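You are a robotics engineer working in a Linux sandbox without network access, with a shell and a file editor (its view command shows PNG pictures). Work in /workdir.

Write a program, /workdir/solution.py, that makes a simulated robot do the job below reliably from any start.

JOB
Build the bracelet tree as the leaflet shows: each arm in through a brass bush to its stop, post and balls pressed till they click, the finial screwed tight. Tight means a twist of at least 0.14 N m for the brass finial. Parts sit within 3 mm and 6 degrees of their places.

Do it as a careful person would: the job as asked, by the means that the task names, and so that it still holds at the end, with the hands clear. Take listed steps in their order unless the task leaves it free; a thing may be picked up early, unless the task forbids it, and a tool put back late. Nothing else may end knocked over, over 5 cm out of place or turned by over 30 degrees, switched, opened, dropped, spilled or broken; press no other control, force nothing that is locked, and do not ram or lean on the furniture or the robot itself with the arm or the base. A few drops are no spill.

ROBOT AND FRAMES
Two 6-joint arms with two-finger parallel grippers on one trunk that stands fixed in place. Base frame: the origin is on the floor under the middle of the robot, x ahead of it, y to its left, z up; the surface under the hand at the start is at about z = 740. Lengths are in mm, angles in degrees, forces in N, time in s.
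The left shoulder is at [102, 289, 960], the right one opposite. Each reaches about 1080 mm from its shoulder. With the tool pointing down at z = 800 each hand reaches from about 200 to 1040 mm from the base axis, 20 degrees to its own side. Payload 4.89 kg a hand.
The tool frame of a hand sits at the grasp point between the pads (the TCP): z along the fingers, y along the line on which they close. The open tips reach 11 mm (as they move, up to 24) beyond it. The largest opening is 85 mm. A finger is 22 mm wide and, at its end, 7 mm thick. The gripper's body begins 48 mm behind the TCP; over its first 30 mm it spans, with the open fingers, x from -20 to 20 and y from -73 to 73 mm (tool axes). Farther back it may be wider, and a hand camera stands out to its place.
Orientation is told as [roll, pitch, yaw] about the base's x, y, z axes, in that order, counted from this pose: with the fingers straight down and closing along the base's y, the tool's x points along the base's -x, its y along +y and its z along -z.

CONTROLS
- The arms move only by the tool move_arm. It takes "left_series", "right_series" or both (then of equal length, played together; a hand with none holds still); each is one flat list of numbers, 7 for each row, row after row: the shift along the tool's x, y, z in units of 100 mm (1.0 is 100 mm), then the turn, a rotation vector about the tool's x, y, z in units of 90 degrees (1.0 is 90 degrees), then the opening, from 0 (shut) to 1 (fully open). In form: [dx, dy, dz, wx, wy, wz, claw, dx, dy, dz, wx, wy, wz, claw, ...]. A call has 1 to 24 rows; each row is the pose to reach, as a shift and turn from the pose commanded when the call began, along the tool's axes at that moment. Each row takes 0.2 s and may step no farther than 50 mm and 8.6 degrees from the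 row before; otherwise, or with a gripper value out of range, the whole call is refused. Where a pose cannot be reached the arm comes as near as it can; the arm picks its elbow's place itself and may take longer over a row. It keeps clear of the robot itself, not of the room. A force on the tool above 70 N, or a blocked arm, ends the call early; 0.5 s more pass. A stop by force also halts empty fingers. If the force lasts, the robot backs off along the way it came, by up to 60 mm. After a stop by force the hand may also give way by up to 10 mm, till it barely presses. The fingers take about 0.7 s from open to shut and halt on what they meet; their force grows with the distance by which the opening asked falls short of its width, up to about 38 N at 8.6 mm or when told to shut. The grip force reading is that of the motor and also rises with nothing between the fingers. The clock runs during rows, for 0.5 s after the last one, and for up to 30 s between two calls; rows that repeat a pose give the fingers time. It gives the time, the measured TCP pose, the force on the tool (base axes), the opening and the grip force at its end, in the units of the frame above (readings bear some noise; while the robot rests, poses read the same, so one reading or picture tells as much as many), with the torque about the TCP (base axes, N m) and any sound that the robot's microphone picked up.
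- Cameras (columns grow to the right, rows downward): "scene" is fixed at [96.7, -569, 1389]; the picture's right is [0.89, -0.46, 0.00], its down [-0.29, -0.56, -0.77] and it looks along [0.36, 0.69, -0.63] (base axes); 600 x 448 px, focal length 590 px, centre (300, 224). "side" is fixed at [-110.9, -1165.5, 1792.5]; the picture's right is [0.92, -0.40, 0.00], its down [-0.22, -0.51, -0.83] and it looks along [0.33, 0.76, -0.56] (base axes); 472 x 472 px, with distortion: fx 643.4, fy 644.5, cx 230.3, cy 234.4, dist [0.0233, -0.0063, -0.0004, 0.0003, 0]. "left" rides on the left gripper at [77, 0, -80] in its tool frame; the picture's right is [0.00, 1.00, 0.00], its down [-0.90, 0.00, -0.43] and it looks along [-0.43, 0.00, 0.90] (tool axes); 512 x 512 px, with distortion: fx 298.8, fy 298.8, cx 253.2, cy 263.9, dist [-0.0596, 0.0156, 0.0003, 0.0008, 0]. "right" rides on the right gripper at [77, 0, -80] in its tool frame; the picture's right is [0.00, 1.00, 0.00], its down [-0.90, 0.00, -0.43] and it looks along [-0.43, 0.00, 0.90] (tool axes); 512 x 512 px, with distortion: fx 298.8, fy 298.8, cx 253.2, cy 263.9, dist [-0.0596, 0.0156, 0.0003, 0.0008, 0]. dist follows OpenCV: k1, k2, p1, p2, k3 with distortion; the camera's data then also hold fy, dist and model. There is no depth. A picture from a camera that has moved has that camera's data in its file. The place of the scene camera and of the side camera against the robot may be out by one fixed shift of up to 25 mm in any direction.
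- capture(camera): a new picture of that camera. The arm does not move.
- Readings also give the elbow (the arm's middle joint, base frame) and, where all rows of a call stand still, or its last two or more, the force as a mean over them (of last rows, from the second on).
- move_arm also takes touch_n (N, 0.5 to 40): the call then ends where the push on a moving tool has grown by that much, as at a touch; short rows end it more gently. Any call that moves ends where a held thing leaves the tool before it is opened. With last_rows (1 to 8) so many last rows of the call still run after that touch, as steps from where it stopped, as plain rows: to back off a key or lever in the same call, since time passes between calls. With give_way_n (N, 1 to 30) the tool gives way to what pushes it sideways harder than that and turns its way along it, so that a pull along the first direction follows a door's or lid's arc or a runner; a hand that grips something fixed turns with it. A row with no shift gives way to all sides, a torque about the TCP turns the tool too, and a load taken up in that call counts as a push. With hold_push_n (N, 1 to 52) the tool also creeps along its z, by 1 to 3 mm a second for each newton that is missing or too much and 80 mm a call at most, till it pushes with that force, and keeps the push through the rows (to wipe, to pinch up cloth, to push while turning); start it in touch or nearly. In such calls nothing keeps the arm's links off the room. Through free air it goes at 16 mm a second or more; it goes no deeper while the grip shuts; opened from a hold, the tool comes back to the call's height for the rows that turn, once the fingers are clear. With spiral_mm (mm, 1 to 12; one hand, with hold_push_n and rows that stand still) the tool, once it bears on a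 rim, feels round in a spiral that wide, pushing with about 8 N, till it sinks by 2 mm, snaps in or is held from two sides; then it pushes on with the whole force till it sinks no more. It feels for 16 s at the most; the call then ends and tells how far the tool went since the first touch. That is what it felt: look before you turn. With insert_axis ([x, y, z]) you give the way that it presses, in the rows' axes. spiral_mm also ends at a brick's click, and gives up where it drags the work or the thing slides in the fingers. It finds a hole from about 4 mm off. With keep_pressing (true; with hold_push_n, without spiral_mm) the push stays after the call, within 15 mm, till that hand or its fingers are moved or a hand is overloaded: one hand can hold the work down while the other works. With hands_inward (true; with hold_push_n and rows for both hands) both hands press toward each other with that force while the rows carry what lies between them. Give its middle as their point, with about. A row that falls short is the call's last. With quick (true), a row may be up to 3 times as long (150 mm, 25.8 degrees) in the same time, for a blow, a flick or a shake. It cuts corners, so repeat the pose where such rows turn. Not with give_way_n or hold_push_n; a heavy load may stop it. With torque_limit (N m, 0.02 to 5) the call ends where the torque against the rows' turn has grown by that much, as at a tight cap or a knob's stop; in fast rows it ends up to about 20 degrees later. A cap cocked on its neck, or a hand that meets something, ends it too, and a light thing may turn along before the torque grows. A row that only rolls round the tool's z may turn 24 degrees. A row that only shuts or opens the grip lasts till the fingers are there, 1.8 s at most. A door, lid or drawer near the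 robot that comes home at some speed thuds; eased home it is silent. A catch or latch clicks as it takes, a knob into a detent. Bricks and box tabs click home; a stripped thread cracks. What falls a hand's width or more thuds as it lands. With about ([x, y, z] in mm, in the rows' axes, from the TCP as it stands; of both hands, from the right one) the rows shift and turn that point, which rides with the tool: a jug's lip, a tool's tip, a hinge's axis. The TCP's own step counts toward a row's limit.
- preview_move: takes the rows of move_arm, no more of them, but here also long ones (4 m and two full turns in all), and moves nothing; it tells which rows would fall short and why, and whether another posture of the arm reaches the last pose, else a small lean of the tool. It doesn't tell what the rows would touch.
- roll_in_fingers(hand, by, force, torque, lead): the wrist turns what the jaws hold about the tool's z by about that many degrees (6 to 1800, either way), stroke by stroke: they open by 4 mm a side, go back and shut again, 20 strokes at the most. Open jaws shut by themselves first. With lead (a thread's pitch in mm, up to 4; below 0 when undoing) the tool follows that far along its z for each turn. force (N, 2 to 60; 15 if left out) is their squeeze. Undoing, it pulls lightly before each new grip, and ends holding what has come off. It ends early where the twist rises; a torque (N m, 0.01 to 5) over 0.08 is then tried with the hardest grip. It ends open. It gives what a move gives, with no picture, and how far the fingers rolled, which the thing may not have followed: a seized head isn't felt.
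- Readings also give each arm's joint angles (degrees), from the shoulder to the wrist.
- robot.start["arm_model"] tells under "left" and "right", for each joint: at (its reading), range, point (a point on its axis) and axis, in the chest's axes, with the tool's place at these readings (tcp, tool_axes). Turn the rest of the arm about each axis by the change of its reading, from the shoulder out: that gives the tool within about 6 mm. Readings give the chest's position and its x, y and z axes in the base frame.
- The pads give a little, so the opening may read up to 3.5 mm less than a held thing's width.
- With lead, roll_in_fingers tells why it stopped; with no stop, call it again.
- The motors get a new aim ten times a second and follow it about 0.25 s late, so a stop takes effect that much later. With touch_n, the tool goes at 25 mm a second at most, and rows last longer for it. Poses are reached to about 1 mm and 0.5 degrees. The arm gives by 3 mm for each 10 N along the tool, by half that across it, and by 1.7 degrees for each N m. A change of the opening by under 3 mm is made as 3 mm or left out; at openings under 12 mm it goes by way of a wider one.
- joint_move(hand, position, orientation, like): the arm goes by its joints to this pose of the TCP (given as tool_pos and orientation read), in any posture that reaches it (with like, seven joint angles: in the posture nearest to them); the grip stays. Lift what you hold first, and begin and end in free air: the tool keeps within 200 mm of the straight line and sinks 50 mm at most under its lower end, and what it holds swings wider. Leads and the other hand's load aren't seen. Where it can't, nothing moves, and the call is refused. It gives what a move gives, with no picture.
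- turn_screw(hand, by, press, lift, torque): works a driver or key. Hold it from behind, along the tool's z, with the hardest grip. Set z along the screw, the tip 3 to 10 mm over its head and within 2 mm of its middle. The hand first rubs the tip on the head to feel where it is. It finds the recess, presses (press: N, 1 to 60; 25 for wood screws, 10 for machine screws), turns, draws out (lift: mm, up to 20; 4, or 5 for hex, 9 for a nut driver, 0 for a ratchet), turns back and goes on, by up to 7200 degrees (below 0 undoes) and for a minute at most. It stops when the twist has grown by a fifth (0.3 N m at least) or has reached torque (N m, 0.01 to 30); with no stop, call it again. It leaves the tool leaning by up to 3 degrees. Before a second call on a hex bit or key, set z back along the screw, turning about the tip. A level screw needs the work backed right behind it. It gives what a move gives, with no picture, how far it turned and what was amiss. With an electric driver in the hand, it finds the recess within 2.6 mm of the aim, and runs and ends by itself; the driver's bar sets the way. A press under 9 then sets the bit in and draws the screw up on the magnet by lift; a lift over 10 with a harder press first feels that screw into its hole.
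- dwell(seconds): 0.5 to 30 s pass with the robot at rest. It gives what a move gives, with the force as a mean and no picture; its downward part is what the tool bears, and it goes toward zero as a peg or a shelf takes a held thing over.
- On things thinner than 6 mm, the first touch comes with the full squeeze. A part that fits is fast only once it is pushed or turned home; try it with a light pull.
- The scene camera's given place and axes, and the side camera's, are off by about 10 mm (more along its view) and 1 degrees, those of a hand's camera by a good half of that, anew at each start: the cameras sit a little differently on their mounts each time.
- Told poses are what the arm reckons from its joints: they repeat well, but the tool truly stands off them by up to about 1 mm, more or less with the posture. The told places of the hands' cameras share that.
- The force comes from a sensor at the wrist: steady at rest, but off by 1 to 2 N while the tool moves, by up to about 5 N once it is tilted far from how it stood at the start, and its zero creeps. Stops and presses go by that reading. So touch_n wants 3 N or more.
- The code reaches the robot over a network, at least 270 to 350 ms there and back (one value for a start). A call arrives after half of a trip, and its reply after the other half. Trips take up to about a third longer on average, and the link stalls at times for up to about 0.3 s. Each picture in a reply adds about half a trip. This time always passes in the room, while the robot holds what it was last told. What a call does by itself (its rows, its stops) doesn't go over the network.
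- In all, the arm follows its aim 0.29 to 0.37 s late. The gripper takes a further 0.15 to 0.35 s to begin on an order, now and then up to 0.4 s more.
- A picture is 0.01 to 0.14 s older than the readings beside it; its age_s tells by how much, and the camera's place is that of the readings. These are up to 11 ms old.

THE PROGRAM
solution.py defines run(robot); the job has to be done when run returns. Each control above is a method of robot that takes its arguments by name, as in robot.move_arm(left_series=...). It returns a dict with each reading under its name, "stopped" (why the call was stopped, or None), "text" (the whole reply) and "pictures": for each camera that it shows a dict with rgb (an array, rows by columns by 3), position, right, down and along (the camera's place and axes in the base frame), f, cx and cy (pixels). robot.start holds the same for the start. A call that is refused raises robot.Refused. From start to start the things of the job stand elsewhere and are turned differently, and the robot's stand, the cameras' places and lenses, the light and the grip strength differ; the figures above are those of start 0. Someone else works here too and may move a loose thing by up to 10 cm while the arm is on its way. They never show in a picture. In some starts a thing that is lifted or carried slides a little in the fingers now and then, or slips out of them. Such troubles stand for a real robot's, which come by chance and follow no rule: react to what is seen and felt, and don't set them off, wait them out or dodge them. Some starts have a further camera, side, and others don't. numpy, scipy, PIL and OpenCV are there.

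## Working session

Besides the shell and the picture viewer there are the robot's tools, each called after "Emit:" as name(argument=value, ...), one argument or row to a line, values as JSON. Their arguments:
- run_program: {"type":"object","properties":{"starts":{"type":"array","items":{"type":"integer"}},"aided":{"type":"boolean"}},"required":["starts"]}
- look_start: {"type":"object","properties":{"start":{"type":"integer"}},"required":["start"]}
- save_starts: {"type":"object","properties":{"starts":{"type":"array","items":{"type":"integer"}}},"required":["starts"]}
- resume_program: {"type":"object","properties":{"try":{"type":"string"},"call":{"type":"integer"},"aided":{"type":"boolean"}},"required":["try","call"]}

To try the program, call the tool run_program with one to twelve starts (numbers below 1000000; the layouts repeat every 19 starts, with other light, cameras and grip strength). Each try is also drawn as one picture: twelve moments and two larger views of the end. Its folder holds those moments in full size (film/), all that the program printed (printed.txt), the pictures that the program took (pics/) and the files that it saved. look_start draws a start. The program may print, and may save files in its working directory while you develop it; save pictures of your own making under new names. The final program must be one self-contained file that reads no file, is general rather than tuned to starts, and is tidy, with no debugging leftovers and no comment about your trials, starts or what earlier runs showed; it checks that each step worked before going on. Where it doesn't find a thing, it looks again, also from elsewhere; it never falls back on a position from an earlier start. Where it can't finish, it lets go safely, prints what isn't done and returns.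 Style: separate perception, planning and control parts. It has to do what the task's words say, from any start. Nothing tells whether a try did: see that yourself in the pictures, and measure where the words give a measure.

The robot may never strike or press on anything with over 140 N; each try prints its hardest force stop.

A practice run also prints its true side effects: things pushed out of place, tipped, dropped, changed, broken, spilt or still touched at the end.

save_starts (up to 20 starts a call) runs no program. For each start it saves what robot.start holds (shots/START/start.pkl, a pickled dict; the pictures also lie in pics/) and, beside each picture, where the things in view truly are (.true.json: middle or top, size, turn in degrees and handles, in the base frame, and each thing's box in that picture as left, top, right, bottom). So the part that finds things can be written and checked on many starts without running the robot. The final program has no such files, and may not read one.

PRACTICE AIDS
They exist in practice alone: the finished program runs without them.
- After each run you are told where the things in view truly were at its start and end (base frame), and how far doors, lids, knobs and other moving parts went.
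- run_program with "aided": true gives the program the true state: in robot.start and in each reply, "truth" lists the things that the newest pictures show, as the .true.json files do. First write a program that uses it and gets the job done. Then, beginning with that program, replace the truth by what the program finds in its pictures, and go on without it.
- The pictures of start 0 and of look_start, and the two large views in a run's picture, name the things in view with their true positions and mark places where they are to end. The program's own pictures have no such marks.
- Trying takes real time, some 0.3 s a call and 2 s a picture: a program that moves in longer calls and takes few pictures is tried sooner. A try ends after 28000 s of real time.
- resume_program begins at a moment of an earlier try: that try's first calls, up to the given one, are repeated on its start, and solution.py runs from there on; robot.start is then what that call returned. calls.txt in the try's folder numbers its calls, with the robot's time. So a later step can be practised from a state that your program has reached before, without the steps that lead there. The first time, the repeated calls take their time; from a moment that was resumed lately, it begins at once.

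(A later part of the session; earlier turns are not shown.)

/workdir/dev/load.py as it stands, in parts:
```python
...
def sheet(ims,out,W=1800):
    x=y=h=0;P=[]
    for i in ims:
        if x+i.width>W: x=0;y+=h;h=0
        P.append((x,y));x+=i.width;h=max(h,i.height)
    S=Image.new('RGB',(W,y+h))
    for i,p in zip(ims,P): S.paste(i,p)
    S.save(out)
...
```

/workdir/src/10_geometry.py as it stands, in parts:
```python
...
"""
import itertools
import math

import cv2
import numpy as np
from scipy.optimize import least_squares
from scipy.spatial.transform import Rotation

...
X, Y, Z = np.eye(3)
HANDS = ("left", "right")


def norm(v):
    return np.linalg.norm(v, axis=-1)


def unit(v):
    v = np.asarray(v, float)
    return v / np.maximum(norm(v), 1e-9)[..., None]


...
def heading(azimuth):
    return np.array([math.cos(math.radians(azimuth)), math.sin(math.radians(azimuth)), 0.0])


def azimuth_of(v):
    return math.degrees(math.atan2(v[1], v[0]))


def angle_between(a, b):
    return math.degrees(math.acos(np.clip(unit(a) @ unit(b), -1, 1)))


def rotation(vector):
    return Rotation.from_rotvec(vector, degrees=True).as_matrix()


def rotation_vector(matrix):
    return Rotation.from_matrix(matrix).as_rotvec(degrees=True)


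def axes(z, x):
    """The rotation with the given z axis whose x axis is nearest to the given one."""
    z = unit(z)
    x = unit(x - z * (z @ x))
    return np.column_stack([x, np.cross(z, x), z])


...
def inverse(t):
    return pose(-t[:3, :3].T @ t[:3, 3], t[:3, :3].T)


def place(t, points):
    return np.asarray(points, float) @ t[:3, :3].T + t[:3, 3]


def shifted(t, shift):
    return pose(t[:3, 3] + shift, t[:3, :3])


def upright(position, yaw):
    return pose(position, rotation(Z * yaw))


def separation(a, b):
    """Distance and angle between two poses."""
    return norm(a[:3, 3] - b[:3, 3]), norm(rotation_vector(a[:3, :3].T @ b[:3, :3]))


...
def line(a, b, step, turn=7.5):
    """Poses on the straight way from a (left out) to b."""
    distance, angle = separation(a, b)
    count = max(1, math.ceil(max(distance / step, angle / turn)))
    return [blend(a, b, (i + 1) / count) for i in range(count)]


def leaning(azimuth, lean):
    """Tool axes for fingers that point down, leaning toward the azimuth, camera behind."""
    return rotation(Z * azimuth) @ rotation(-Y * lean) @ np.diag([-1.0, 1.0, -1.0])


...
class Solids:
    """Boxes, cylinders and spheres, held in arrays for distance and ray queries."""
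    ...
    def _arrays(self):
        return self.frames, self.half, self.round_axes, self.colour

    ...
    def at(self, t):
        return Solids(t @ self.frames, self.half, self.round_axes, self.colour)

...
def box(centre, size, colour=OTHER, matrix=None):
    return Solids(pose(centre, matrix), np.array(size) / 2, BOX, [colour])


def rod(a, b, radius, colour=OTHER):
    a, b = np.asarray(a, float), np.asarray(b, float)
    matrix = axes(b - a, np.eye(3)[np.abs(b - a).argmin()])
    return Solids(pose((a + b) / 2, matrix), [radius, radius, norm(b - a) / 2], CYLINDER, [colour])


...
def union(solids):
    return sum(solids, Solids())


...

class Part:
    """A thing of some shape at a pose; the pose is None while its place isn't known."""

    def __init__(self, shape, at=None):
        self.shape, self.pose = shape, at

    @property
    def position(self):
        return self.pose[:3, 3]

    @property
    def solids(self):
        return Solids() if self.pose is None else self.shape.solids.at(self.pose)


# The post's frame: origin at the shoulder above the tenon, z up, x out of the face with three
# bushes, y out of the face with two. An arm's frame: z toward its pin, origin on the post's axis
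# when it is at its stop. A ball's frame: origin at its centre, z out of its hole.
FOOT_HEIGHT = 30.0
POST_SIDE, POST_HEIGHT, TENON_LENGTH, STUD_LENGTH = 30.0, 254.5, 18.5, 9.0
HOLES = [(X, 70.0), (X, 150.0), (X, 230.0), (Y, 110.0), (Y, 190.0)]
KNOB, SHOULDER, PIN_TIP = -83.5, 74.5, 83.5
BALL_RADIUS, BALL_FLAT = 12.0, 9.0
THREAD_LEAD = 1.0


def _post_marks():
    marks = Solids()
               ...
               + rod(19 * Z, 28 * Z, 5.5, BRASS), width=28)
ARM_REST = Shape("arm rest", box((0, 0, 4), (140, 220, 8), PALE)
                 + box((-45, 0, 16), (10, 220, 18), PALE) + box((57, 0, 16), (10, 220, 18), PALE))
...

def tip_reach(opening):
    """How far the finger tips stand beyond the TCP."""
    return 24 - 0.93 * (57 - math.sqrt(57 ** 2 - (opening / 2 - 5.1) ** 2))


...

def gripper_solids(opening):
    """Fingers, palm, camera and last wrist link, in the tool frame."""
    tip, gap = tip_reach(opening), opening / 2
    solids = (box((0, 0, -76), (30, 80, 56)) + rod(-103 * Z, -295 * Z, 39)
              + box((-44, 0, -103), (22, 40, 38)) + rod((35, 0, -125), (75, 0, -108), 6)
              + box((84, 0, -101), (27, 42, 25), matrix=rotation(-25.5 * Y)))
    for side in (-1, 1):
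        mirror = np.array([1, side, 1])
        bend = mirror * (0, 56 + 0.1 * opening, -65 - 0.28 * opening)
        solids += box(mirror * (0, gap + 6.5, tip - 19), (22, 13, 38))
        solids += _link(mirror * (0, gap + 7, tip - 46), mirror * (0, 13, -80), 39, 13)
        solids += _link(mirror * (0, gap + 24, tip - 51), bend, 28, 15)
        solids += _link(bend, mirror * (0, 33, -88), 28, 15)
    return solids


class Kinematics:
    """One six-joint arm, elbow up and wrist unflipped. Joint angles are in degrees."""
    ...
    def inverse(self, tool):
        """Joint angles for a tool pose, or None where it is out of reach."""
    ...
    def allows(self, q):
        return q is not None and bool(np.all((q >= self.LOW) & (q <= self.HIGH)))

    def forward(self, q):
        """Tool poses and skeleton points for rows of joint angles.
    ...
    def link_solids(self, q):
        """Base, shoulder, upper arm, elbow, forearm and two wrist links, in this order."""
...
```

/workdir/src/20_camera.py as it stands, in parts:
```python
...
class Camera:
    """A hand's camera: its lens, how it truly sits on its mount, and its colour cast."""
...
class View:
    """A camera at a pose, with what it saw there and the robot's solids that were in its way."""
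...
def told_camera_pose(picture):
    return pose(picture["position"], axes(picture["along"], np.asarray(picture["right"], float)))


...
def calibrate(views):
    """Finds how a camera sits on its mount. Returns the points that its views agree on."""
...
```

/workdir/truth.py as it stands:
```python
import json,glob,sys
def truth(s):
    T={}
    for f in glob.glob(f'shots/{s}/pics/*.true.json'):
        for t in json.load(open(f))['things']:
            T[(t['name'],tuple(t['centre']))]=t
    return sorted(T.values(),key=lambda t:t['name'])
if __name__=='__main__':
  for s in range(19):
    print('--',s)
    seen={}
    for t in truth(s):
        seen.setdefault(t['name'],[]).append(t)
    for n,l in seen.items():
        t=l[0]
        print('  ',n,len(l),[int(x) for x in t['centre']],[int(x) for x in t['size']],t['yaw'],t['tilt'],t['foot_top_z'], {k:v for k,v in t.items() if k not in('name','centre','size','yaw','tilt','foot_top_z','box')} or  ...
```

View /workdir/v/a.png

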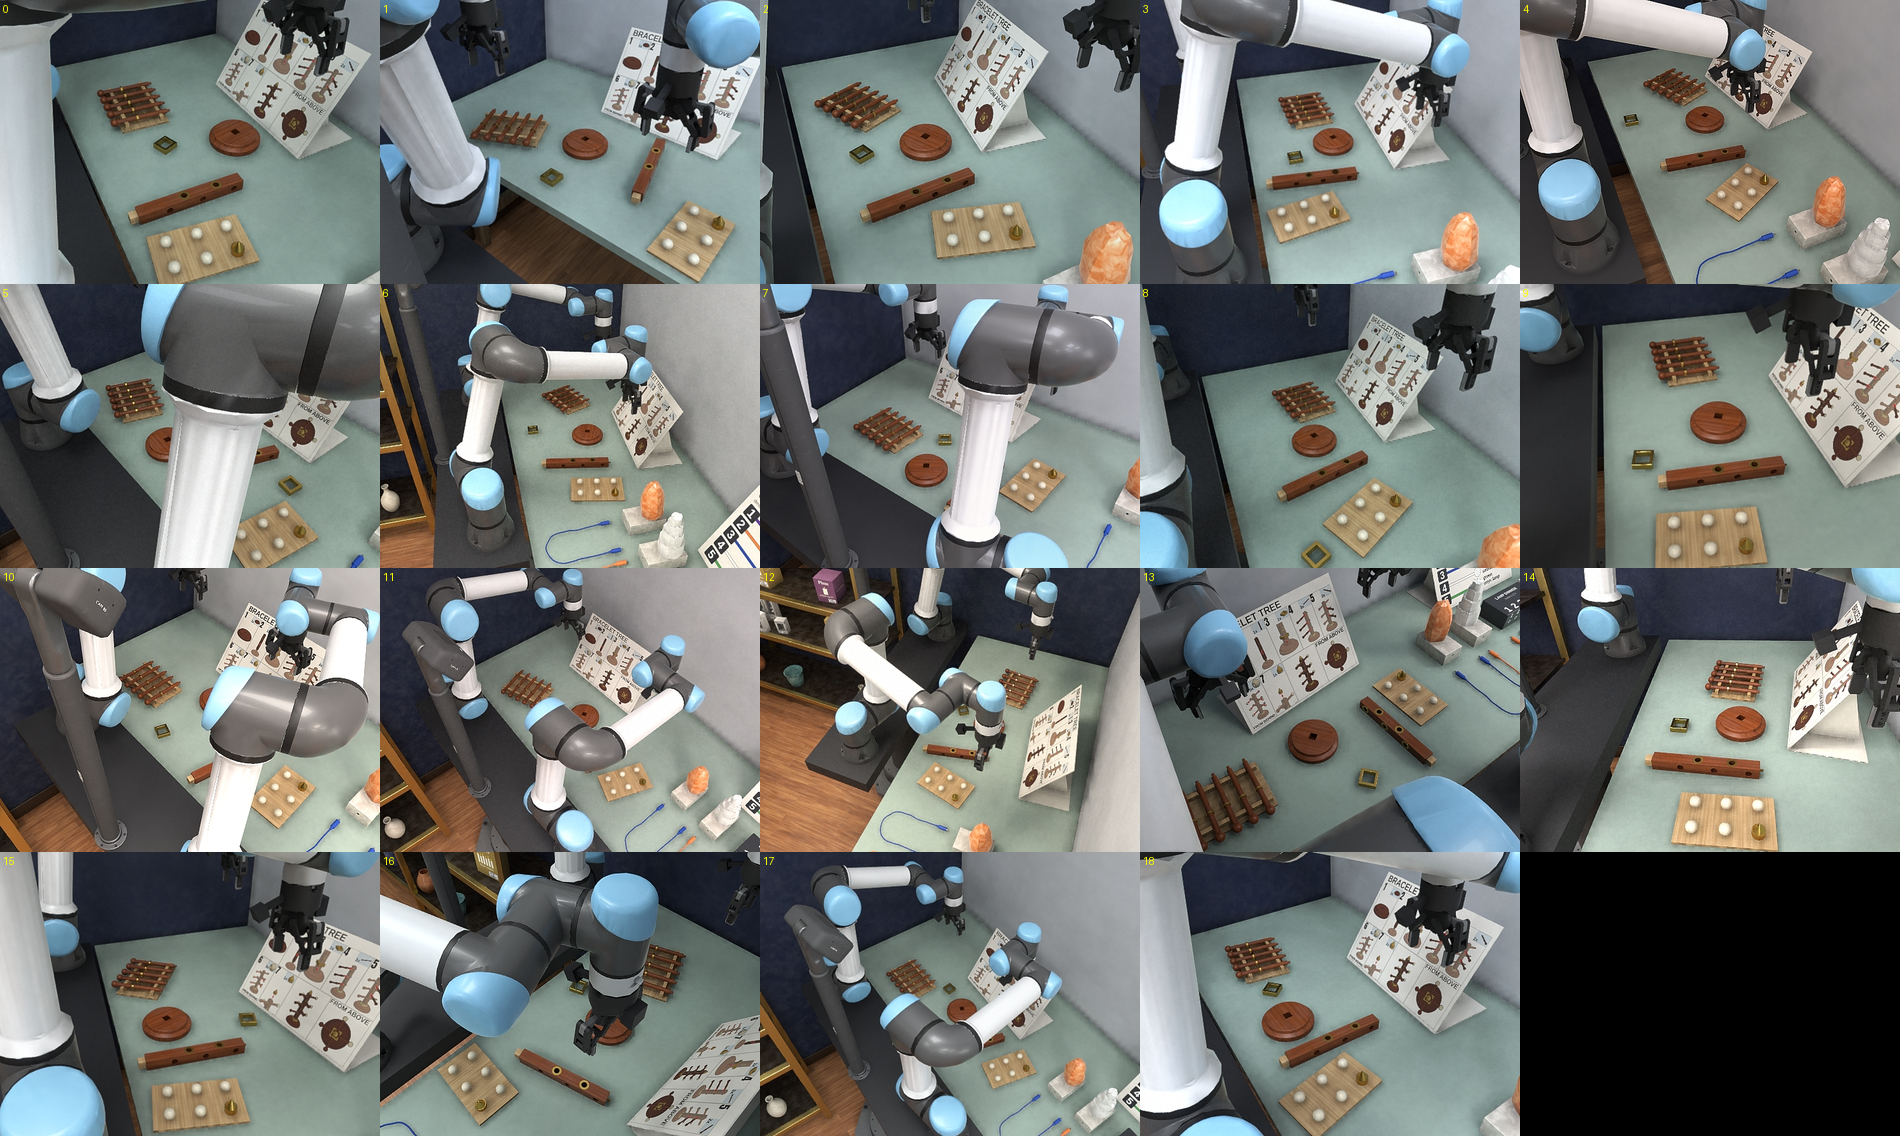

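```bash
cd /workdir; python3 - <<'E'
from truth import truth
for s in range(19):
    T=truth(s)
    print(s,{t['name'].split()[-1]:(t['centre'][2],[int(x) for x in t['size']]) for t in T if t['name'].split()[-1] in('foot','post','collar','finial','arm','ball')})
E
ls runs; cat runs/007_start0/printed.txt | head -60; cat runs/008_start0/printed.txt | cut -c1-330 | head -60
```

```text
0 {'finial': (765.0, [28, 27, 34]), 'arm': (765.0, [23, 23, 177]), 'ball': (758.0, [24, 23, 21]), 'collar': (748.0, [46, 46, 16]), 'post': (755.0, [30, 30, 282]), 'foot': (755.0, [140, 140, 30])}
1 {'finial': (765.0, [28, 27, 34]), 'arm': (765.0, [23, 23, 177]), 'ball': (758.0, [24, 23, 21]), 'collar': (748.0, [46, 46, 16]), 'post': (755.0, [30, 30, 282]), 'foot': (755.0, [140, 140, 30])}
2 {'finial': (765.0, [28, 27, 34]), 'arm': (765.0, [23, 23, 177]), 'ball': (758.0, [24, 23, 21]), 'collar': (748.0, [46, 46, 16]), 'post': (755.0, [30, 30, 282]), 'foot': (755.0, [140, 140, 30])}
3 {'finial': (765.0, [28, 27, 34]), 'arm': (765.0, [23, 23, 177]), 'ball': (758.0, [24, 23, 21]), 'collar': (748.0, [46, 46, 16]), 'post': (755.0, [30, 30, 282]), 'foot': (755.0, [140, 140, 30])}
4 {'finial': (765.0, [28, 27, 34]), 'arm': (765.0, [23, 23, 177]), 'ball': (758.0, [24, 23, 21]), 'collar': (748.0, [46, 46, 16]), 'post': (755.0, [30, 30, 282]), 'foot': (755.0, [140, 140, 30])}
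5 {'finial': (765.0, [28, 27, 34]), 'arm': (765.0, [23, 23, 177]), 'ball': (758.0, [24, 23, 21]), 'collar': (748.0, [46, 46, 16]), 'post': (755.0, [30, 30, 282]), 'foot': (755.0, [140, 140, 30])}
6 {'finial': (765.0, [28, 27, 34]), 'arm': (765.0, [23, 23, 177]), 'ball': (758.0, [24, 23, 21]), 'collar': (748.0, [46, 46, 16]), 'post': (755.0, [30, 30, 282]), 'foot': (755.0, [140, 140, 30])}
7 {'finial': (765.0, [28, 27, 34]), 'arm': (765.0, [23, 23, 177]), 'ball': (758.0, [24, 23, 21]), 'collar': (748.0, [46, 46, 16]), 'post': (755.0, [30, 30, 282]), 'foot': (755.0, [140, 140, 30])}
8 {'finial': (765.0, [28, 27, 34]), 'arm': (765.0, [23, 23, 177]), 'ball': (758.0, [24, 23, 21]), 'collar': (748.0, [46, 46, 16]), 'post': (755.0, [30, 30, 282]), 'foot': (755.0, [140, 140, 30])}
9 {'finial': (765.0, [28, 27, 34]), 'arm': (765.0, [23, 23, 177]), 'ball': (758.0, [24, 23, 21]), 'collar': (748.0, [46, 46, 16]), 'post': (755.0, [30, 30, 282]), 'foot': (755.0, [140, 140, 30])}
10 {'finial': (765.0, [28, 27, 34]), 'arm': (765.0, [23, 23, 177]), 'ball': (758.0, [24, 23, 21]), 'collar': (748.0, [46, 46, 16]), 'post': (755.0, [30, 30, 282]), 'foot': (755.0, [140, 140, 30])}
11 {'finial': (765.0, [28, 27, 34]), 'arm': (765.0, [23, 23, 177]), 'ball': (758.0, [24, 23, 21]), 'collar': (748.0, [46, 46, 16]), 'post': (755.0, [30, 30, 282]), 'foot': (755.0, [140, 140, 30])}
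12 {'finial': (765.0, [28, 27, 34]), 'arm': (765.0, [23, 23, 177]), 'ball': (758.0, [24, 23, 21]), 'collar': (748.0, [46, 46, 16]), 'post': (755.0, [30, 30, 282]), 'foot': (755.0, [140, 140, 30])}
13 {'finial': (765.0, [28, 27, 34]), 'arm': (765.0, [23, 23, 177]), 'ball': (758.0, [24, 23, 21]), 'collar': (748.0, [46, 46, 16]), 'post': (755.0, [30, 30, 282]), 'foot': (755.0, [140, 140, 30])}
14 {'finial': (765.0, [28, 27, 34]), 'arm': (765.0, [23, 23, 177]), 'ball': (758.0, [24, 23, 21]), 'collar': (748.0, [46, 46, 16]), 'post': (755.0, [30, 30, 282]), 'foot': (755.0, [140, 140, 30])}
15 {'finial': (765.0, [28, 27, 34]), 'arm': (765.0, [23, 23, 177]), 'ball': (758.0, [24, 23, 21]), 'collar': (748.0, [46, 46, 16]), 'post': (755.0, [30, 30, 282]), 'foot': (755.0, [140, 140, 30])}
16 {'finial': (765.0, [28, 27, 34]), 'arm': (765.0, [23, 23, 177]), 'ball': (758.0, [24, 23, 21]), 'collar': (748.0, [46, 46, 16]), 'post': (755.0, [30, 30, 282]), 'foot': (755.0, [140, 140, 30])}
17 {'finial': (765.0, [28, 27, 34]), 'arm': (765.0, [23, 23, 177]), 'ball': (758.0, [24, 23, 21]), 'collar': (748.0, [46, 46, 16]), 'post': (755.0, [30, 30, 282]), 'foot': (755.0, [140, 140, 30])}
18 {'finial': (765.0, [28, 27, 34]), 'arm': (765.0, [23, 23, 177]), 'ball': (758.0, [24, 23, 21]), 'collar': (748.0, [46, 46, 16]), 'post': (755.0, [30, 30, 282]), 'foot': (755.0, [140, 140, 30])}
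002_start0
003_start0
004_start0
005_start0
006_start0
007_start0
008_start0
[at] r p 396.4 -142.9 773.9 e 0.2 -0.9 -0.4 r -0.2 -0.1 -0.1 F -0.5 0.4 1.9 o 41.9  
[shut] r p 396.5 -142.9 774.0 e 0.3 -0.9 -0.3 r -0.2 -0.1 -0.1 F -0.5 0.4 2.0 o 23.2  
[lift] r p 396.4 -142.7 793.8 e 0.2 -0.7 -0.5 r -0.2 -0.1 -0.1 F -0.5 -0.1 1.6 o 23.2  
[knob] l p 550.2 206.7 1002.5 e -0.5 0.4 -0.4 r 0.3 -0.2 -0.1 F -1.0 2.1 -2.0 o 22.0  
[seat] l p 552.4 196.1 1005.8 e -0.2 0.1 -0.6 r 0.3 -0.2 -0.1 F -1.0 1.4 -2.5 o 22.0  
[before] r p 591.1 -8.0 1007.5 e 0.8 -0.4 -1.2 r -0.2 0.2 -0.1 F -2.1 0.7 -0.4 o 23.2  
    [('e foot', [570, 104, 755], 10, 0), ('ss arm', [569, 110, 1000], -169, 90), ('ss arm', [566, 121, 919], -169, 87), ('ss arm', [567, 117, 840], -169, 88), ('d ball', [588, 7, 998], 10, 90)]
in0 L [ 552.4  196.1 1005.8] [-1.8, 1.6, -2.8] R [ 590.8   -6.9 1007.6] [-1.3, 0.4, -0.5]  
in1 L [ 552.4  196.1 1005.8] [-1.6, 1.5, -2.5] R [ 590.6   -4.6 1007.6] [-2.0, 0.7, -0.2]  
in2 L [ 552.4  196.1 1005.8] [-1.5, 1.6, -2.4] R [ 590.2   -2.5 1007.6] [-1.7, 0.8, -0.1]  
in3 L [ 552.4  196.3 1005.8] [-1.7, 2.2, -2.6] R [ 589.6   -1.1 1007.8] [-1.7, -0.1, 0.1]  
in4 L [ 552.4  196.3 1006. ] [-1.7, 2.2, -2.1] R [ 589.8    0.9 1007.9] [-2.0, 0.2, 0.8]  
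in5 L [ 552.4  196.2 1005.9] [-1.8, 1.7, -2.0] R [ 588.6    3.3 1008. ] [-1.9, 0.5, 0.6]  
pr0 L [ 552.7  195.5 1006.1] [-2.3, 3.9, -1.9] R [ 588.3    4.6 1008.1] [-1.8, 0.8, 0.3]  
pr1 L [ 552.5  195.1 1006.2] [-2.6, 7.4, -2.6] R [ 588.7    5.2 1008. ] [-1.2, -3.2, -0.1]  
pr2 L [ 553.   194.9 1006.5] [-3.9, 11.7, -2.8] R [ 588.9    5.1 1008. ] [-0.1, -8.0, 0.1]  
pr3 L [ 552.6  194.7 1006.7] [-3.9, 14.5, -3.5] R [ 588.9    5.1 1008.1] [0.0, -11.1, -0.3]  
pr4 L [ 553.3  193.7 1007.4] [-4.7, 18.5, -2.9] R [ 589.     5.3 1008.4] [1.0, -14.6, -0.6]  snap
pr5 L [ 553.2  193.6 1007. ] [-5.3, 19.3, -2.4] R [ 589.6    6.4 1008.4] [0.8, -16.4, -0.5]  
pr6 L [ 554.   191.3 1007.2] [-5.3, 20.2, -2.3] R [ 588.7    7.4 1008.4] [1.8, -17.9, -1.0]  
    [('e foot', [570, 104, 755], 10, 0), ('ss arm', [569, 110, 1000], -170, 91), ('ss arm', [566, 121, 919], -169, 87), ('ss arm', [567, 117, 839], -169, 87), ('d ball', [585, 23, 999], 11, 91)]
ease L [ 552.5  192.8 1006.4] [1.0, -9.8, -2.0] R [ 587.6    8.7 1008.1] [-3.2, 11.7, 0.4]  
    [('e foot', [570, 104, 755], 10, 0), ('ss arm', [568, 115, 1000], -169, 90), ('ss arm', [566, 121, 919], -169, 87), ('ss arm', [567, 117, 839], -169, 87), ('d ball', [584, 27, 1000], 11, 90)]
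[at] r p 331.8 -131.3 774.4 e -0.4 -0.3 0.1 r -0.3 -0.1 -0.0 F -0.5 -0.2 2.8 o 42.8  
[shut] r p 331.8 -131.2 774.6 e -0.4 -0.2 0.3 r -0.3 -0.1 -0.0 F -0.4 0.0 2.8 o 23.2  
[lift] r p 332.2 -131.4 793.5 e 0.0 -0.4 -0.8 r -0.3 -0.1 -0.0 F -0.6 0.1 2.2 o 23.2  
[knob] l p 550.7 206.9 923.5 e 0.0 0.6 0.6 r 0.2 -0.2 -0.1 F -0.9 1.4 -2.2 o 22.9  
[seat] l p 552.3 196.7 926.4 e -0.3 0.7 0.0 r 0.4 -0.2 0.0 F -1.0 2.5 -2.7 o 22.9  
[before] r p 592.7 -8.3 927.7 e 0.9 -0.7 -1.0 r 0.0 -0.0 -0.1 F -1.6 0.7 -0.2 o 23.2  
    [('e foot', [570, 104, 755], 10, 0), ('ss arm', [567, 115, 1000], -169, 90), ('ss arm', [568, 111, 920], -170, 89), ('ss arm', [567, 117, 839], -169, 87), ('d ball', [589, 8, 919], 11, 90), ('d ball', [584, 27, 1000], 11, 90)]
in0 L [552.3 196.6 926.5] [-0.8, 2.2, -2.6] R [592.3  -6.8 927.7] [-1.3, 0.6, -0.5]  
in1 L [552.3 196.6 926.5] [-0.7, 2.4, -2.8] R [591.5  -4.6 927.5] [-1.7, 0.6, -0.1]  
in2 L [552.3 196.6 926.5] [-0.9, 2.0, -2.8] R [591.7  -2.8 927.4] [-1.7, 0.6, 0.1]  
in3 L [552.1 197.3 926.8] [-1.0, 4.5, -3.0] R [591.2  -1.6 927.6] [-0.7, -2.3, -0.1]  
in4 L [552.2 197.9 926.8] [-1.7, 7.4, -2.8] R [591.2  -0.7 927.6] [0.1, -5.1, 0.0]  
in5 L [552.2 199.1 926.9] [-1.5, 9.4, -2.6] R [591.6   0.2 927.8] [-0.7, -7.1, 0.1]  
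pr0 L [552.4 199.  927.2] [-3.0, 12.8, -2.8] R [591.7   0.2 928. ] [0.3, -11.0, 0.4]  
pr1 L [552.8 198.3 926.8] [-4.0, 15.2, -3.4] R [591.9   1.2 927.5] [1.2, -13.9, -1.6]  
pr2 L [552.9 197.6 926.5] [-4.2, 17.8, -5.3] R [591.5   2.4 926.9] [1.8, -15.2, -3.7]  
pr3 L [553.5 196.2 926.3] [-4.7, 19.3, -4.8] R [591.2   3.1 926.6] [1.7, -15.8, -3.3]  
pr4 L [553.7 193.8 927.3] [-3.4, 16.2, -2.9] R [590.1   7.1 927.4] [0.5, -10.7, -0.8]  
pr5 L [553.7 193.8 927.3] [-3.8, 19.5, -3.4] R [590.2   7.1 927.5] [1.0, -14.3, -2.4]  
pr6 L [553.9 193.7 927.6] [-5.0, 23.5, -2.8] R [590.5   7.1 927.4] [1.9, -18.1, -0.9]  
    [('e foot', [570, 104, 755], 10, 0), ('ss arm', [567, 115, 1000], -170, 90), ('ss arm', [569, 109, 921], -170, 90), ('ss arm', [568, 116, 840], -169, 87), ('d ball', [589, 17, 918], 37, 109), ('d ball', [583, 28, 999], 10, 90)]
ease L [553.2 196.  926.7] [0.9, 0.4, -2.5] R [590.1   5.1 927.2] [-1.1, 1.1, -0.5]  
    [('e foot', [570, 103, 755], 9, 0), ('ss arm', [568, 116, 999], -171, 90), ('ss arm', [569, 112, 920], -170, 88), ('ss arm', [568, 116, 839], -170, 87), ('d ball', [582, 28, 999], 9, 90)]
[shut] r p 570.3 103.7 1024.0 e 0.3 0.4 0.0 r 0.1 0.1 0.3 F 1.6 0.3 2.1 o 30.1  
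[turn] r p 569.8 104.4 1023.8 e -0.2 1.1 -0.2 r -0.1 0.2 0.7 F -0.9 1.0 1.0 o 30.1  
[0.14, -0.11, 0.33]
[turn] r p 569.7 103.8 1024.0 e -0.3 0.5 0.0 r -0.1 0.0 0.8 F -1.0 -0.3 0.7 o 30.1  
[0.03, -0.07, 0.37]
[turn] r p 569.7 103.9 1023.9 e -0.3 0.6 -0.1 r 0.0 0.0 0.8 F -0.5 0.9 1.2 o 30.1  
[0.01, -0.06, 0.34]
[turn] r p 569.9 103.9 1023.9 e -0.1 0.6 -0.1 r 0.0 0.0 0.8 F 0.0 0.0 0.7 o 30.1  
[0.02, 0.0, 0.39]
    [('e foot', [569, 104, 755], -80, 0), ('ss arm', [581, 106, 999], 100, 90), ('ss arm', [578, 105, 920], 101, 87), ('ss arm', [581, 106, 839], 101, 87)]
[shut] r p 377.0 -202.5 773.8 e 0.0 -1.5 0.8 r -0.2 0.2 0.1 F -0.2 -0.1 0.6 o 27.9  
[lift] r p 377.1 -201.8 793.6 e 0.1 -0.8 0.6 r -0.2 0.2 0.1 F -0.3 -0.3 -0.5 o 27.9  
    [('e foot', [569, 104, 755], -80, 0), ('ss arm', [581, 106, 999], 100, 90), ('ss arm', [578, 105, 920], 101, 87), ('ss arm', [581, 106, 839], 101, 87), ('finial', [378, -201, 1095], -100, 0)]
[over] r p 569.3 104.2 1063.0 e 0.3 0.2 0.0 r -0.2 0.0 -0.0 F 0.0 -0.6 0.5 o 27.9  
[down] r p 569.3 104.4 1060.5 e 0.3 0.4 -0.5 r -0.2 0.0 -0.0 F 0.0 -0.4 0.3 o 27.9  
[down] r p 569.2 103.9 1058.2 e 0.2 -0.1 -0.8 r -0.2 0.0 -0.0 F -0.7 -0.8 0.3 o 27.9  
[down] r p 569.0 103.9 1056.8 e 0.0 -0.1 -0.2 r -0.2 0.1 0.0 F -1.1 -1.1 0.5 o 27.9  
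[down] r p 568.9 103.8 1056.7 e -0.1 -0.2 1.7 r -0.1 0.0 0.0 F -1.1 -1.1 4.6 o 27.9  
[down] r p 568.9 103.9 1056.7 e -0.1 -0.1 3.7 r -0.1 0.0 -0.1 F -1.5 -1.8 8.8 o 27.9  
[down] r p 568.9 103.9 1056.7 e -0.1 -0.1 5.7 r -0.1 -0.1 -0.0 F -1.4 -1.5 12.5 o 27.9  
    [('e foot', [569, 104, 755], -80, 0), ('ss arm', [581, 106, 999], 100, 90), ('ss arm', [579, 106, 920], 101, 87), ('ss arm', [581, 106, 839], 101, 87), ('finial', [569, 104, 1048], -99, 0)]
[roll] r p 569.2 103.6 1055.6 e 0.0 0.0 0.0 r 0.0 0.0 0.0 F -0.5 -0.3 1.1 o 41.9  
['fingers rolled: 360.0', 'strokes: 4'] None [0.06, -0.07, 0.01] 495.6
    [('e foot', [569, 104, 755], -80, 0), ('ss arm', [581, 106, 999], 100, 90), ('ss arm', [579, 106, 920], 101, 87), ('ss arm', [581, 106, 839], 101, 87), ('finial', [569, 104, 1047], -99, 0)]
[roll] r p 569.5 103.5 1053.7 e 0.0 0.0 0.0 r 0.0 0.0 0.0 F -0.3 0.0 1.1 o 41.9  
['fingers rolled: 720.0', 'strokes: 6'] None [0.01, -0.03, 0.0] 549.7
    [('e foot', [569, 104, 755], -80, 0), ('ss arm', [581, 106, 999], 100, 90), ('ss arm', [579, 106, 920], 101, 87), ('ss arm', [581, 106, 839], 101, 87), ('finial', [569, 104, 1045], -98, 0)]
[roll] r p 569.1 103.7 1052.3 e 0.0 0.0 0.0 r 0.0 0.0 0.0 F -0.5 -0.4 0.9 o 41.9  
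['fingers rolled: 720.0', 'strokes: 6'] None [0.06, -0.07, -0.01] 603.7
    [('e foot', [569, 104, 755], -81, 0), ('ss arm', [581, 107, 999], 100, 90), ('ss arm', [579, 106, 920], 100, 87), ('ss arm', [581, 107, 839], 100, 87), ('finial', [569, 104, 1043], -98, 0)]
[roll] r p 569.1 103.6 1051.0 e 0.0 0.0 0.0 r 0.0 0.0 0.0 F -0.3 0.2 0.6 o 41.9 the twist at the wrist rose to the torque asked fo 
['fingers rolled: 341.0', 'strokes: 5', 'stopped: the twist at the wrist rose to the torque asked for'] the twist at the wrist rose to the torque asked for [-0.02, -0.03, 0.0] 643.3
    [('e foot', [569, 104, 755], -81, 0), ('ss arm', [581, 107, 999], 100, 90), ('ss arm', [579, 106, 920], 100, 87), ('ss arm', [581, 107, 839], 100, 87), ('finial', [569, 104, 1042], -94, 0)]
```

```bash
cd /workdir; python3 - <<'E'
s=open('src/10_geometry.py').read()
s=s.replace('''import itertools
import math
''','''import functools
import itertools
import math
''').replace('''from scipy.optimize import least_squares
''','''from scipy import ndimage
from scipy.optimize import least_squares
''')
s=s.replace('''HANDS = ("left", "right")
''','''HANDS = ("left", "right")
TABLE = 740.0
''')
a=s.index('class Part:'); b=s.index("# The post's frame")
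s=s[:a]+'''class Part:
    """A thing of some shape. It lies loose, or rides on a carrier: a hand or another part."""

    def __init__(self, shape, at):
        self.shape, self.carrier, self.offset = shape, None, at

    @property
    def pose(self):
        return self.offset if self.carrier is None else self.carrier.pose @ self.offset

    @pose.setter
    def pose(self, at):
        self.offset = at if self.carrier is None else inverse(self.carrier.pose) @ at

    @property
    def position(self):
        return self.pose[:3, 3]

    @property
    def solids(self):
        return self.shape.solids.at(self.pose)

    def attach(self, carrier):
        self.carrier, self.pose = carrier, self.pose


'''+s[b:]
a=s.index('ARM_REST = '); b=s.index('def tip_reach')
s=s[:a]+'\n\n'+s[b:]
s=s.replace('''def gripper_solids(opening):
''','''@functools.cache
def gripper_solids(opening):
''')
s+='''

class Limb:
    """What is known of one arm: joint angles, the tool's pose and the opening."""

    def __init__(self, name, base):
        self.name, self.kinematics = name, Kinematics(base)
        self.joints, self.pose, self.opening = np.zeros(6), np.eye(4), 0.0

    @property
    def solids(self):
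        gripper = gripper_solids(round(self.opening)).at(self.pose)
        return self.kinematics.link_solids(self.joints) + gripper
'''
open('src/10_geometry.py','w').write(s)
E
cat > src/50_planning.py <<'E'


# ----------------------------------------------------------------------------------------------
# Planning: clearance and paths
# ----------------------------------------------------------------------------------------------

STAND = (box((10, 0, 397), (320, 1120, 800)) + rod((-60, 0, 790), (-60, 0, 1750), 60))
TABLE_TOP = box((1000, 0, TABLE - 200), (2000, 4000, 400))


def _link_spheres():
    """Spheres that fill an arm's links: weights of the skeleton's points, and radii."""
    weights, radii = [], []
    for first, count, radius in ((1, 6, 56), (2, 2, 72), (3, 8, 48), (4, 4, 54), (5, 4, 54)):
        for share in np.linspace(0, 1, count):
            weights.append((1 - share) * np.eye(7)[first] + share * np.eye(7)[first + 1])
            radii.append(radius)
    return np.array(weights), np.array(radii)


def _segment_distance(points, a, b):
    way = (b - a)[:, None]
    offsets = points - a[:, None]
    share = np.clip((offsets * way).sum(-1) / (way * way).sum(-1), 0, 1)
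    return norm(offsets - share[..., None] * way)


class Planner:
    """Clearance and paths of one arm among obstacles, given what is fixed to its tool."""

    LINK_WEIGHTS, LINK_RADII = _link_spheres()
    LEVERS = np.radians([750, 750, 600, 380, 300, 160])
    GROUP, FAR, SELF_MARGIN = 8, 45.0, 22.0

    def __init__(self, kinematics, carried, obstacles):
        self.kinematics, self.obstacles = kinematics, obstacles
        spheres = carried.spheres()
        self.spheres = np.pad(spheres, ((0, -len(spheres) % self.GROUP), (0, 0)), "edge")
        self.radii = np.concatenate([self.LINK_RADII, self.spheres[:, 3]])

    def clearance(self, joints):
        """The least gap (mm) for each row of joint angles; FAR at the most."""
        tools, skeleton = self.kinematics.forward(joints)
        hand = self.spheres[:, :3] @ tools[:, :3, :3].transpose(0, 2, 1) + tools[:, None, :3, 3]
        points = np.concatenate([self.LINK_WEIGHTS @ skeleton, hand], 1)
        groups = points.reshape(len(points), -1, self.GROUP, 3)
        radii = self.radii.reshape(-1, self.GROUP)
        centres = groups.mean(2)
        bounds = (norm(groups - centres[:, :, None]) + radii).max(2)
        rough = self.obstacles.distance(centres.reshape(-1, 3)).reshape(-1, *bounds.shape) - bounds
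        solid, row, group = np.nonzero(rough < self.FAR)
        gaps = np.full(len(points), self.FAR)
        fine = self.obstacles[solid].distance(groups[row, group]) - radii[group]
        np.minimum.at(gaps, row, fine.min(1))
        return np.where(self._own_gap(hand, skeleton) < self.SELF_MARGIN, -self.FAR, gaps)

    def _own_gap(self, hand, skeleton):
        shoulder = skeleton[:, 0]
        links = [(shoulder - 165 * Z, shoulder + 30 * Z, 72), (shoulder, skeleton[:, 1], 70),
                 (skeleton[:, 1], skeleton[:, 2], 52), (skeleton[:, 3], skeleton[:, 4], 42)]
        return np.min([(_segment_distance(hand, a, b) - self.spheres[:, 3]).min(1) - radius
                       for a, b, radius in links], 0)

    def ease(self, tools):
        """How easily the arm takes all these tool poses: the least gap in mm, but no more than
        the least way in degrees to a joint's limit. Below zero where it can't."""
        joints = []
        for tool in tools:
            joints.append(self.kinematics.inverse(tool))
            if not self.kinematics.allows(joints[-1]):
                return -math.inf
        spare = np.minimum(joints - self.kinematics.LOW, self.kinematics.HIGH - joints).min()
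        return min(self.clearance(np.array(joints)).min(), 12 + spare)

    def length(self, a, b):
        return norm((b - a) * self.LEVERS)

    def _reach(self, a, b, margin):
        """The last free joint angles on the way from a to b; b itself if all are free."""
        steps = np.linspace(a, b, 2 + int(self.length(a, b) / 12))
        for first in range(1, len(steps), 16):
            blocked = np.flatnonzero(self.clearance(steps[first:first + 16]) < margin)
            if len(blocked):
                return steps[max(first + blocked[0] - 2, 0)]
        return b

    def _connect(self, start, goal, margin, random):
        trees = [[[start]], [[goal]]]
        for attempt in range(240):
            aim = start + random.random() * (goal - start) - np.array([0, 8, 8, 0, 0, 0])
            aim += random.normal(size=6) * (10 + attempt / 6) * np.array([1, 0.6, 0.7, 1, 1, 1.5])
            aim = np.clip(aim, self.kinematics.LOW, self.kinematics.HIGH)
            branches = []
            for tree in trees[::1 if attempt % 2 else -1]:
                nearest = min(tree, key=lambda branch: self.length(branch[-1], aim))
                aim = self._reach(nearest[-1], aim, margin)
                branches.append(nearest + [aim])
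                tree.append(branches[-1])
            if branches[0][-1] is branches[1][-1]:
                joined = branches[0] + branches[1][-2::-1]
                return joined if joined[0] is start else joined[::-1]
        return None

    def _shortened(self, corners, margin):
        corners = [q for a, b in zip(corners, corners[1:])
                   for q in np.linspace(a, b, 3, endpoint=False)] + corners[-1:]
        kept, index = corners[:1], 0
        while index < len(corners) - 1:
            index = next((i for i in range(len(corners) - 1, index + 1, -1)
                          if self._reach(kept[-1], corners[i], margin) is corners[i]), index + 1)
            kept.append(corners[index])
        return kept

    def path(self, start, tool):
        """Tool poses from the start's joint angles to a tool pose, or None if no way is found."""
        goal = self.kinematics.inverse(tool)
        if not self.kinematics.allows(goal):
            return None
        ends = self.clearance(np.array([start, goal]))
        for wanted in (26, 13):
            margin = min(wanted, *(ends - 1.5))
            if margin < -5:
                break
            if self._reach(start, goal, margin) is goal:
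                return self._poses([start, goal])
            corners = self._connect(start, goal, margin, np.random.default_rng(wanted))
            if corners:
                corners = self._shortened(self._shortened(corners, margin)[::-1], margin)
                return self._poses(corners[::-1])
        return None

    def _poses(self, corners):
        poses = []
        for a, b in zip(corners, corners[1:]):
            for count in itertools.count(1 + int(self.length(a, b) / 80)):
                leg = self.kinematics.forward(np.linspace(a, b, count + 1))[0]
                shift = norm(np.diff(leg[:, :3, 3], axis=0)).max()
                turn = norm(rotation_vector(leg[:-1, :3, :3].transpose(0, 2, 1) @ leg[1:, :3, :3]))
                if shift < 36 and turn.max() < 6.5:
                    break
            poses += [*leg[1:], leg[-1]]
        return poses


class World:
    """The room, the parts and both arms, as far as they are known."""

    def __init__(self, limbs):
        self.limbs, self.parts = limbs, []
        self.room, self.litter_height = Solids(), 35.0

    def other(self, limb):
        return next(other for other in self.limbs if other is not limb)

    def load(self, limb):
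        return next((part for part in self.parts if part.carrier is limb), None)

    def part_solids(self, without=()):
        return union(part.solids for part in self.parts if part not in without)

    def obstacles(self, without=(), low=False):
        """The room and the parts. Unless the move is a low one, what litters the table too."""
        table = TABLE_TOP.at(pose(Z * (0 if low else self.litter_height)))
        return STAND + table + self.room + self.part_solids(without)

    def planner(self, limb):
        """For a free move of an arm as it is now."""
        load = self.load(limb)
        carried = gripper_solids(round(limb.opening))
        if load:
            carried += load.shape.solids.at(load.offset)
        return Planner(limb.kinematics, carried, self.obstacles([load]) + self.other(limb).solids)


# ----------------------------------------------------------------------------------------------
# Planning: where to look from
# ----------------------------------------------------------------------------------------------


def looking(target, distance, azimuth, elevation, roll=0.0):
    """The tool pose whose camera looks at the target along the azimuth, down by the elevation."""
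    along = heading(azimuth) * math.cos(math.radians(elevation)) - Z * math.sin(math.radians(elevation))
    matrix = axes(along, heading(azimuth + 90)) @ rotation(Z * roll)
    return pose(target - distance * along, matrix) @ inverse(CAMERA_MOUNT)


def first_within_reach(planner, tools, margin=22):
    return next((tool for tool in tools if planner.ease([tool]) > margin), None)


def in_travel_order(planner, joints, tools):
    left, ordered = [(planner.kinematics.inverse(tool), tool) for tool in tools], []
    while left:
        joints, tool = left.pop(np.argmin([planner.length(joints, q) for q, _ in left]))
        ordered.append(tool)
    return ordered


def survey_poses(planner, limb):
    """High views that cover the table on an arm's side and in the middle."""
    side, tools = limb.kinematics.side, []
    for x, y, azimuth, elevation in ((400, 520, 25, 85), (400, 220, -20, 85), (400, -20, 10, 85),
                                     (700, 60, -25, 58), (700, 330, 0, 58), (620, 620, 25, 55)):
        target = np.array([x, side * y, TABLE])
        tools.append(first_within_reach(planner, (
            looking(target, distance, side * (azimuth - swing), elevation - drop)
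            for drop in (0, 10) for swing in (0, 25, -25) for distance in (490, 540, 590))))
    return [tool for tool in tools if tool is not None]


def calibration_poses(planner, limb, leaflet, count=6):
    """Close views of the leaflet that differ as much as can be in direction and roll."""
    facing = azimuth_of(-leaflet[:3, 2])
    options = [first_within_reach(planner, (
        looking(leaflet[:3, 3], distance, facing + swing, elevation, roll)
        for distance in (300, 360, 420, 480, 540)))
        for swing in (0, -16, 16, -32, 32) for elevation in (50, 35, 62) for roll in (0, -65, 65)]
    options = [tool for tool in options if tool is not None]
    chosen = options[:1]
    while len(chosen) < min(count, len(options)):
        chosen.append(max(options, key=lambda tool: min(
            angle_between(tool[:3, 2], other[:3, 2]) + 0.3 * separation(tool, other)[1]
            for other in chosen)))
    return in_travel_order(planner, limb.joints, chosen)
E
cat > src/60_control.py <<'E'


# ----------------------------------------------------------------------------------------------
# Control
# ----------------------------------------------------------------------------------------------

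FULL_OPENING = 85.0


class Setback(Exception):
    """A move or a check has failed; the step may be tried again."""


class Link:
    """Passes calls to the robot and hands each reply to both hands."""

    def __init__(self, robot):
        self.robot, self.clicks = robot, 0
        self.hands = [Hand(name, self, robot.start) for name in HANDS]

    def call(self, control, **arguments):
        try:
            reply = getattr(self.robot, control)(**arguments)
        except self.robot.Refused as refusal:
            raise Setback(f"the robot refused a call ({refusal})") from refusal
        self.clicks += any(word in str(reply.get("heard", "")) for word in ("snap", "click"))
        for hand in self.hands:
            hand.read(reply)
        return reply

    def move(self, ways, **options):
        """Plays equally long lists of tool poses for one or both hands. False if it ended early."""
        reply = self.call("move_arm", **{f"{hand.name}_series": hand.rows(poses)
                                         for hand, poses in ways.items()}, **options)
        for hand, poses in ways.items():
            hand.aim = hand.pose if reply["stopped"] else poses[-1]
        return not reply["stopped"]


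class Hand(Limb):
    """One arm with its gripper and camera. `aim` is the pose that it was last told."""

    def __init__(self, name, link, start):
        super().__init__(name, np.add(start["chest position"], start["arm_model"][name]["point"][0]))
        self.link, self.camera = link, Camera(start["pictures"][name])
        self.force = np.zeros(3)
        self.read(start)
        self.aim, self.claw = self.pose, min(self.opening / FULL_OPENING, 1.0)

    def read(self, reply):
        if f"{self.name}_tool_pos" in reply:
            turned = Rotation.from_euler("xyz", reply[f"{self.name}_orientation"], degrees=True)
            self.pose = pose(reply[f"{self.name}_tool_pos"], turned.as_matrix() @ leaning(0, 0))
            self.joints = np.delete(reply[f"{self.name}_joint angles"], 2)
            self.opening = float(np.clip(reply[f"{self.name}_opening"], 0, FULL_OPENING))
            self.force = np.array(reply[f"{self.name}_ft_force"], float)

    def rows(self, poses):
        steps = inverse(self.aim) @ np.array(poses)
        return np.column_stack([steps[:, :3, 3] / 100, rotation_vector(steps[:, :3, :3]) / 90,
                                np.full(len(steps), self.claw)]).ravel().tolist()

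    def follow(self, poses, **options):
        """Moves through tool poses. False if the move ended early."""
        while poses:
            count = next((i for i, p in enumerate(poses[:24]) if separation(self.aim, p)[1] > 110), 24)
            if not self.link.move({self: poses[:count]}, **options):
                return False
            poses = poses[count:]
        return True

    def glide(self, goal, step=25.0, turn=6.0, **options):
        return self.follow(line(self.aim, goal, step, turn) + [goal], **options)

    def shift(self, way, step=25.0, **options):
        return self.glide(shifted(self.aim, way), step, **options)

    def set_opening(self, opening):
        self.claw = opening / FULL_OPENING
        self.follow([self.aim] * 3)

    def look(self):
        picture = self.link.call("capture", camera=self.name)["pictures"][self.name]
        robot = union(hand.solids for hand in self.link.hands)
        return View(self.camera, told_camera_pose(picture), robot, picture["rgb"])
E
cat > src/40_finding.py <<'E'


# ----------------------------------------------------------------------------------------------
# Perception: the room and the loose parts
# ----------------------------------------------------------------------------------------------

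LEAFLET_WIDTH, LEAFLET_TOP = 420.0, TABLE + 268


def find_leaflet(points):
    """The frame of the leaning sheet that holds most of the points: origin at its middle, x along
    it, z out of its front. None if there is no such sheet."""
    points = points[(points[:, 2] > TABLE + 25) & (points[:, 2] < LEAFLET_TOP)]
    if len(points) < 30:
        return None
    random, best = np.random.default_rng(0), np.zeros(len(points), bool)
    for a, b, c in points[random.integers(len(points), size=(400, 3))]:
        normal = unit(np.cross(b - a, c - a))
        near = (np.abs((points - a) @ normal) < 6) & (norm(points - a) < LEAFLET_WIDTH)
        if 0.15 < abs(normal[2]) < 0.85 and near.sum() > best.sum():
            best = near
    if best.sum() < 30:
        return None
    middle = points[best].mean(0)
    normal = np.linalg.svd(points[best] - middle, full_matrices=False)[2][2]
    normal *= np.sign(normal[2])
    frame = pose(middle, axes(normal, np.cross(Z, normal)))
    across = np.percentile(place(inverse(frame), points[best])[:, 0], (0.5, 99.5)).mean()
    return frame @ pose((across, ((TABLE + LEAFLET_TOP) / 2 - middle[2]) / frame[2, 1], 0))


def leaflet_solids(leaflet):
    """The sheet and the prop behind it."""
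    length, width = (LEAFLET_TOP - TABLE) / leaflet[2, 1], LEAFLET_WIDTH + 40
    top = place(leaflet, (0, length / 2, 0))
    prop = box((-25, 0, (TABLE - top[2]) / 2), (50, width, top[2] - TABLE))
    return (box((0, 0, -10), (width, length, 20)).at(leaflet)
            + prop.at(upright(top, azimuth_of(leaflet[:3, 2]))))
E
cat > src/70_job.py <<'E'


# ----------------------------------------------------------------------------------------------
# The job
# ----------------------------------------------------------------------------------------------

UNSEEN_WALLS = (box((1010, 0, 1000), (400, 3000, 2000)) + box((0, 970, 1000), (3000, 400, 2000))
                + box((0, -1050, 1000), (3000, 400, 2000)))


class Job:
    def __init__(self, robot):
        self.link = Link(robot)
        self.hands = self.link.hands
        self.world = World(self.hands)

    def travel(self, hand, goal):
        for _ in range(2):
            poses = self.world.planner(hand).path(hand.joints, goal)
            if poses is None:
                raise Setback(f"no free way for the {hand.name} hand")
            hand.follow(line(hand.aim, poses[0], 40)[:-1] + poses)
            distance, angle = separation(hand.pose, goal)
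            if distance < 3 and angle < 1.5:
                return
            hand.aim = hand.pose
        raise Setback(f"the {hand.name} hand fell short")

    def park(self, hand):
        side = hand.kinematics.side
        self.travel(hand, pose((370, side * 430, 1120), leaning(-side * 10, 0)))

    def look_from(self, hand, tools):
        views = []
        for tool in tools:
            self.travel(hand, tool)
            views.append(hand.look())
        return views

    def survey(self):
        world = self.world
        world.room, world.litter_height = UNSEEN_WALLS, 290
        for hand in self.hands:
            position = hand.pose[:3, 3]
            hand.shift(Z * max(1120 - position[2], 0))
            hand.shift(X * min(560 - position[0], 0))
        for hand in self.hands:
            self.park(hand)
        views, points = {}, []
        for hand in self.hands:
            views[hand] = self.look_from(hand, survey_poses(world.planner(hand), hand))
            self.park(hand)
            points.append(calibrate(views[hand]))
        self.survey_views = {h.name: list(v) for h, v in views.items()}
        leaflet = find_leaflet(np.concatenate(points))
        print('rough', [len(p) for p in points], leaflet[:3, 3], leaflet[:3, 2], [(h.camera.correction[:3, 3], rotation_vector(h.camera.correction[:3, :3])) for h in self.hands])
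        world.room, world.litter_height = UNSEEN_WALLS + leaflet_solids(leaflet), 200
        points = []
        for hand in self.hands:
            views[hand] += self.look_from(hand, calibration_poses(world.planner(hand), hand, leaflet))
            self.park(hand)
            points.append(calibrate(views[hand]))
        leaflet = find_leaflet(np.concatenate(points))
        print('fine', [len(p) for p in points], leaflet[:3, 3], leaflet[:3, 2], [(h.camera.correction[:3, 3], rotation_vector(h.camera.correction[:3, :3])) for h in self.hands])
        self.all_views = {h.name: list(v) for h, v in views.items()}
        self.leaflet = leaflet


def run(robot):
    Job(robot).survey()
E
cat > dev/hooks.py <<'E'
import pickle, time, sys
np.set_printoptions(precision=2,suppress=True,linewidth=200)
def pack(v): return dict(told=v.told,rgb=v.rgb,robot=v.robot._arrays(),cam=dict(v.camera.__dict__))
TRUTH={}
_call=Link.call
def call(self,control,**a):
    r=_call(self,control,**a)
    if control=='capture':
        T=r.get('truth') or []
        T=T['things'] if isinstance(T,dict) else T
        for t in T: TRUTH[(t['name'],tuple(t['centre']))]=t
    if r['stopped']: print('stopped',r['stopped'])
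    self.time=r['time']
    return r
Link.call=call
def run(robot):
    t=time.time(); j=Job(robot)
    try: j.survey()
    finally: print('real',time.time()-t,'cpu',time.process_time(),'sim',j.link.time)
    pickle.dump(dict(views={h:[pack(v) for v in V] for h,V in j.all_views.items()},n={h:len(V) for h,V in j.survey_views.items()},leaflet=j.leaflet,truth=list(TRUTH.values())),open('survey.pkl','wb'))
E
cat > build.sh <<'E'
#!/bin/bash
# ./build.sh        final file;   ./build.sh dev   with the dev hooks appended
cd /workdir; cat src/*.py > solution.py
if [ "$1" = dev ]; then printf '\n\n' >> solution.py; cat dev/${2:-hooks}.py >> solution.py; fi
python3 -m py_compile solution.py && wc -l solution.py
E
chmod +x build.sh; ./build.sh dev
cat > dev/t2.py <<'E'
exec(open('/workdir/dev/load.py').read())
st=pickle.load(open('shots/0/start.pkl','rb'))
class Fake:
    start=st
L=Link(Fake()); W=World(L.hands)
for h in L.hands:
    q=h.kinematics.inverse(h.pose); print(q,h.joints,separation(h.kinematics.forward(h.joints)[0][0],h.pose))
    rng=np.random.default_rng(0); Q=rng.uniform(Kinematics.LOW,Kinematics.HIGH,(300,6)); T=h.kinematics.forward(Q)[0]
    e=[np.abs(h.kinematics.inverse(t)-q).max() if h.kinematics.inverse(t) is not None else 999 for t,q in zip(T,Q)]; print(np.mean(np.array(e)<1e-3))
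W.room,W.litter_height=UNSEEN_WALLS,290
for h in L.hands:
    s=h.kinematics.side; h.pose=pose((370,s*430,1120),leaning(-s*10,0)); h.joints=h.kinematics.inverse(h.pose); print(h.joints)
for h in L.hands:
    t=time.time(); P=W.planner(h); print(len(P.spheres),P.ease([h.pose]),time.time()-t); S=survey_poses(P,h); q=h.joints
    for s in S:
        p=P.path(q,s); q=h.kinematics.inverse(s); print(s[:3,3],(s@CAMERA_MOUNT)[:3,3],q,len(p),time.time()-t)
E
python3 dev/t2.py
```

```text
1108 solution.py
[-17.61   7.25  95.97 103.25  90.1  -17.61] [-17.6   7.2  96.  103.3  90.1 -17.6] (np.float64(0.31776892310971555), np.float64(0.06991989409217987))
0.8766666666666667
[20.53 12.02 86.02 98.14 90.04 20.63] [20.5 12.  86.  98.1 90.  20.6] (np.float64(0.35522052599732407), np.float64(0.035760438629522585))
0.8766666666666667
[-27.43 -29.73 114.93  85.19  90.   -37.43]
[-27.43 -29.73 114.93  85.19  90.   -37.43]
176 -125.89999999999998 0.002849102020263672
176 -125.89999999999998 0.002097606658935547
```

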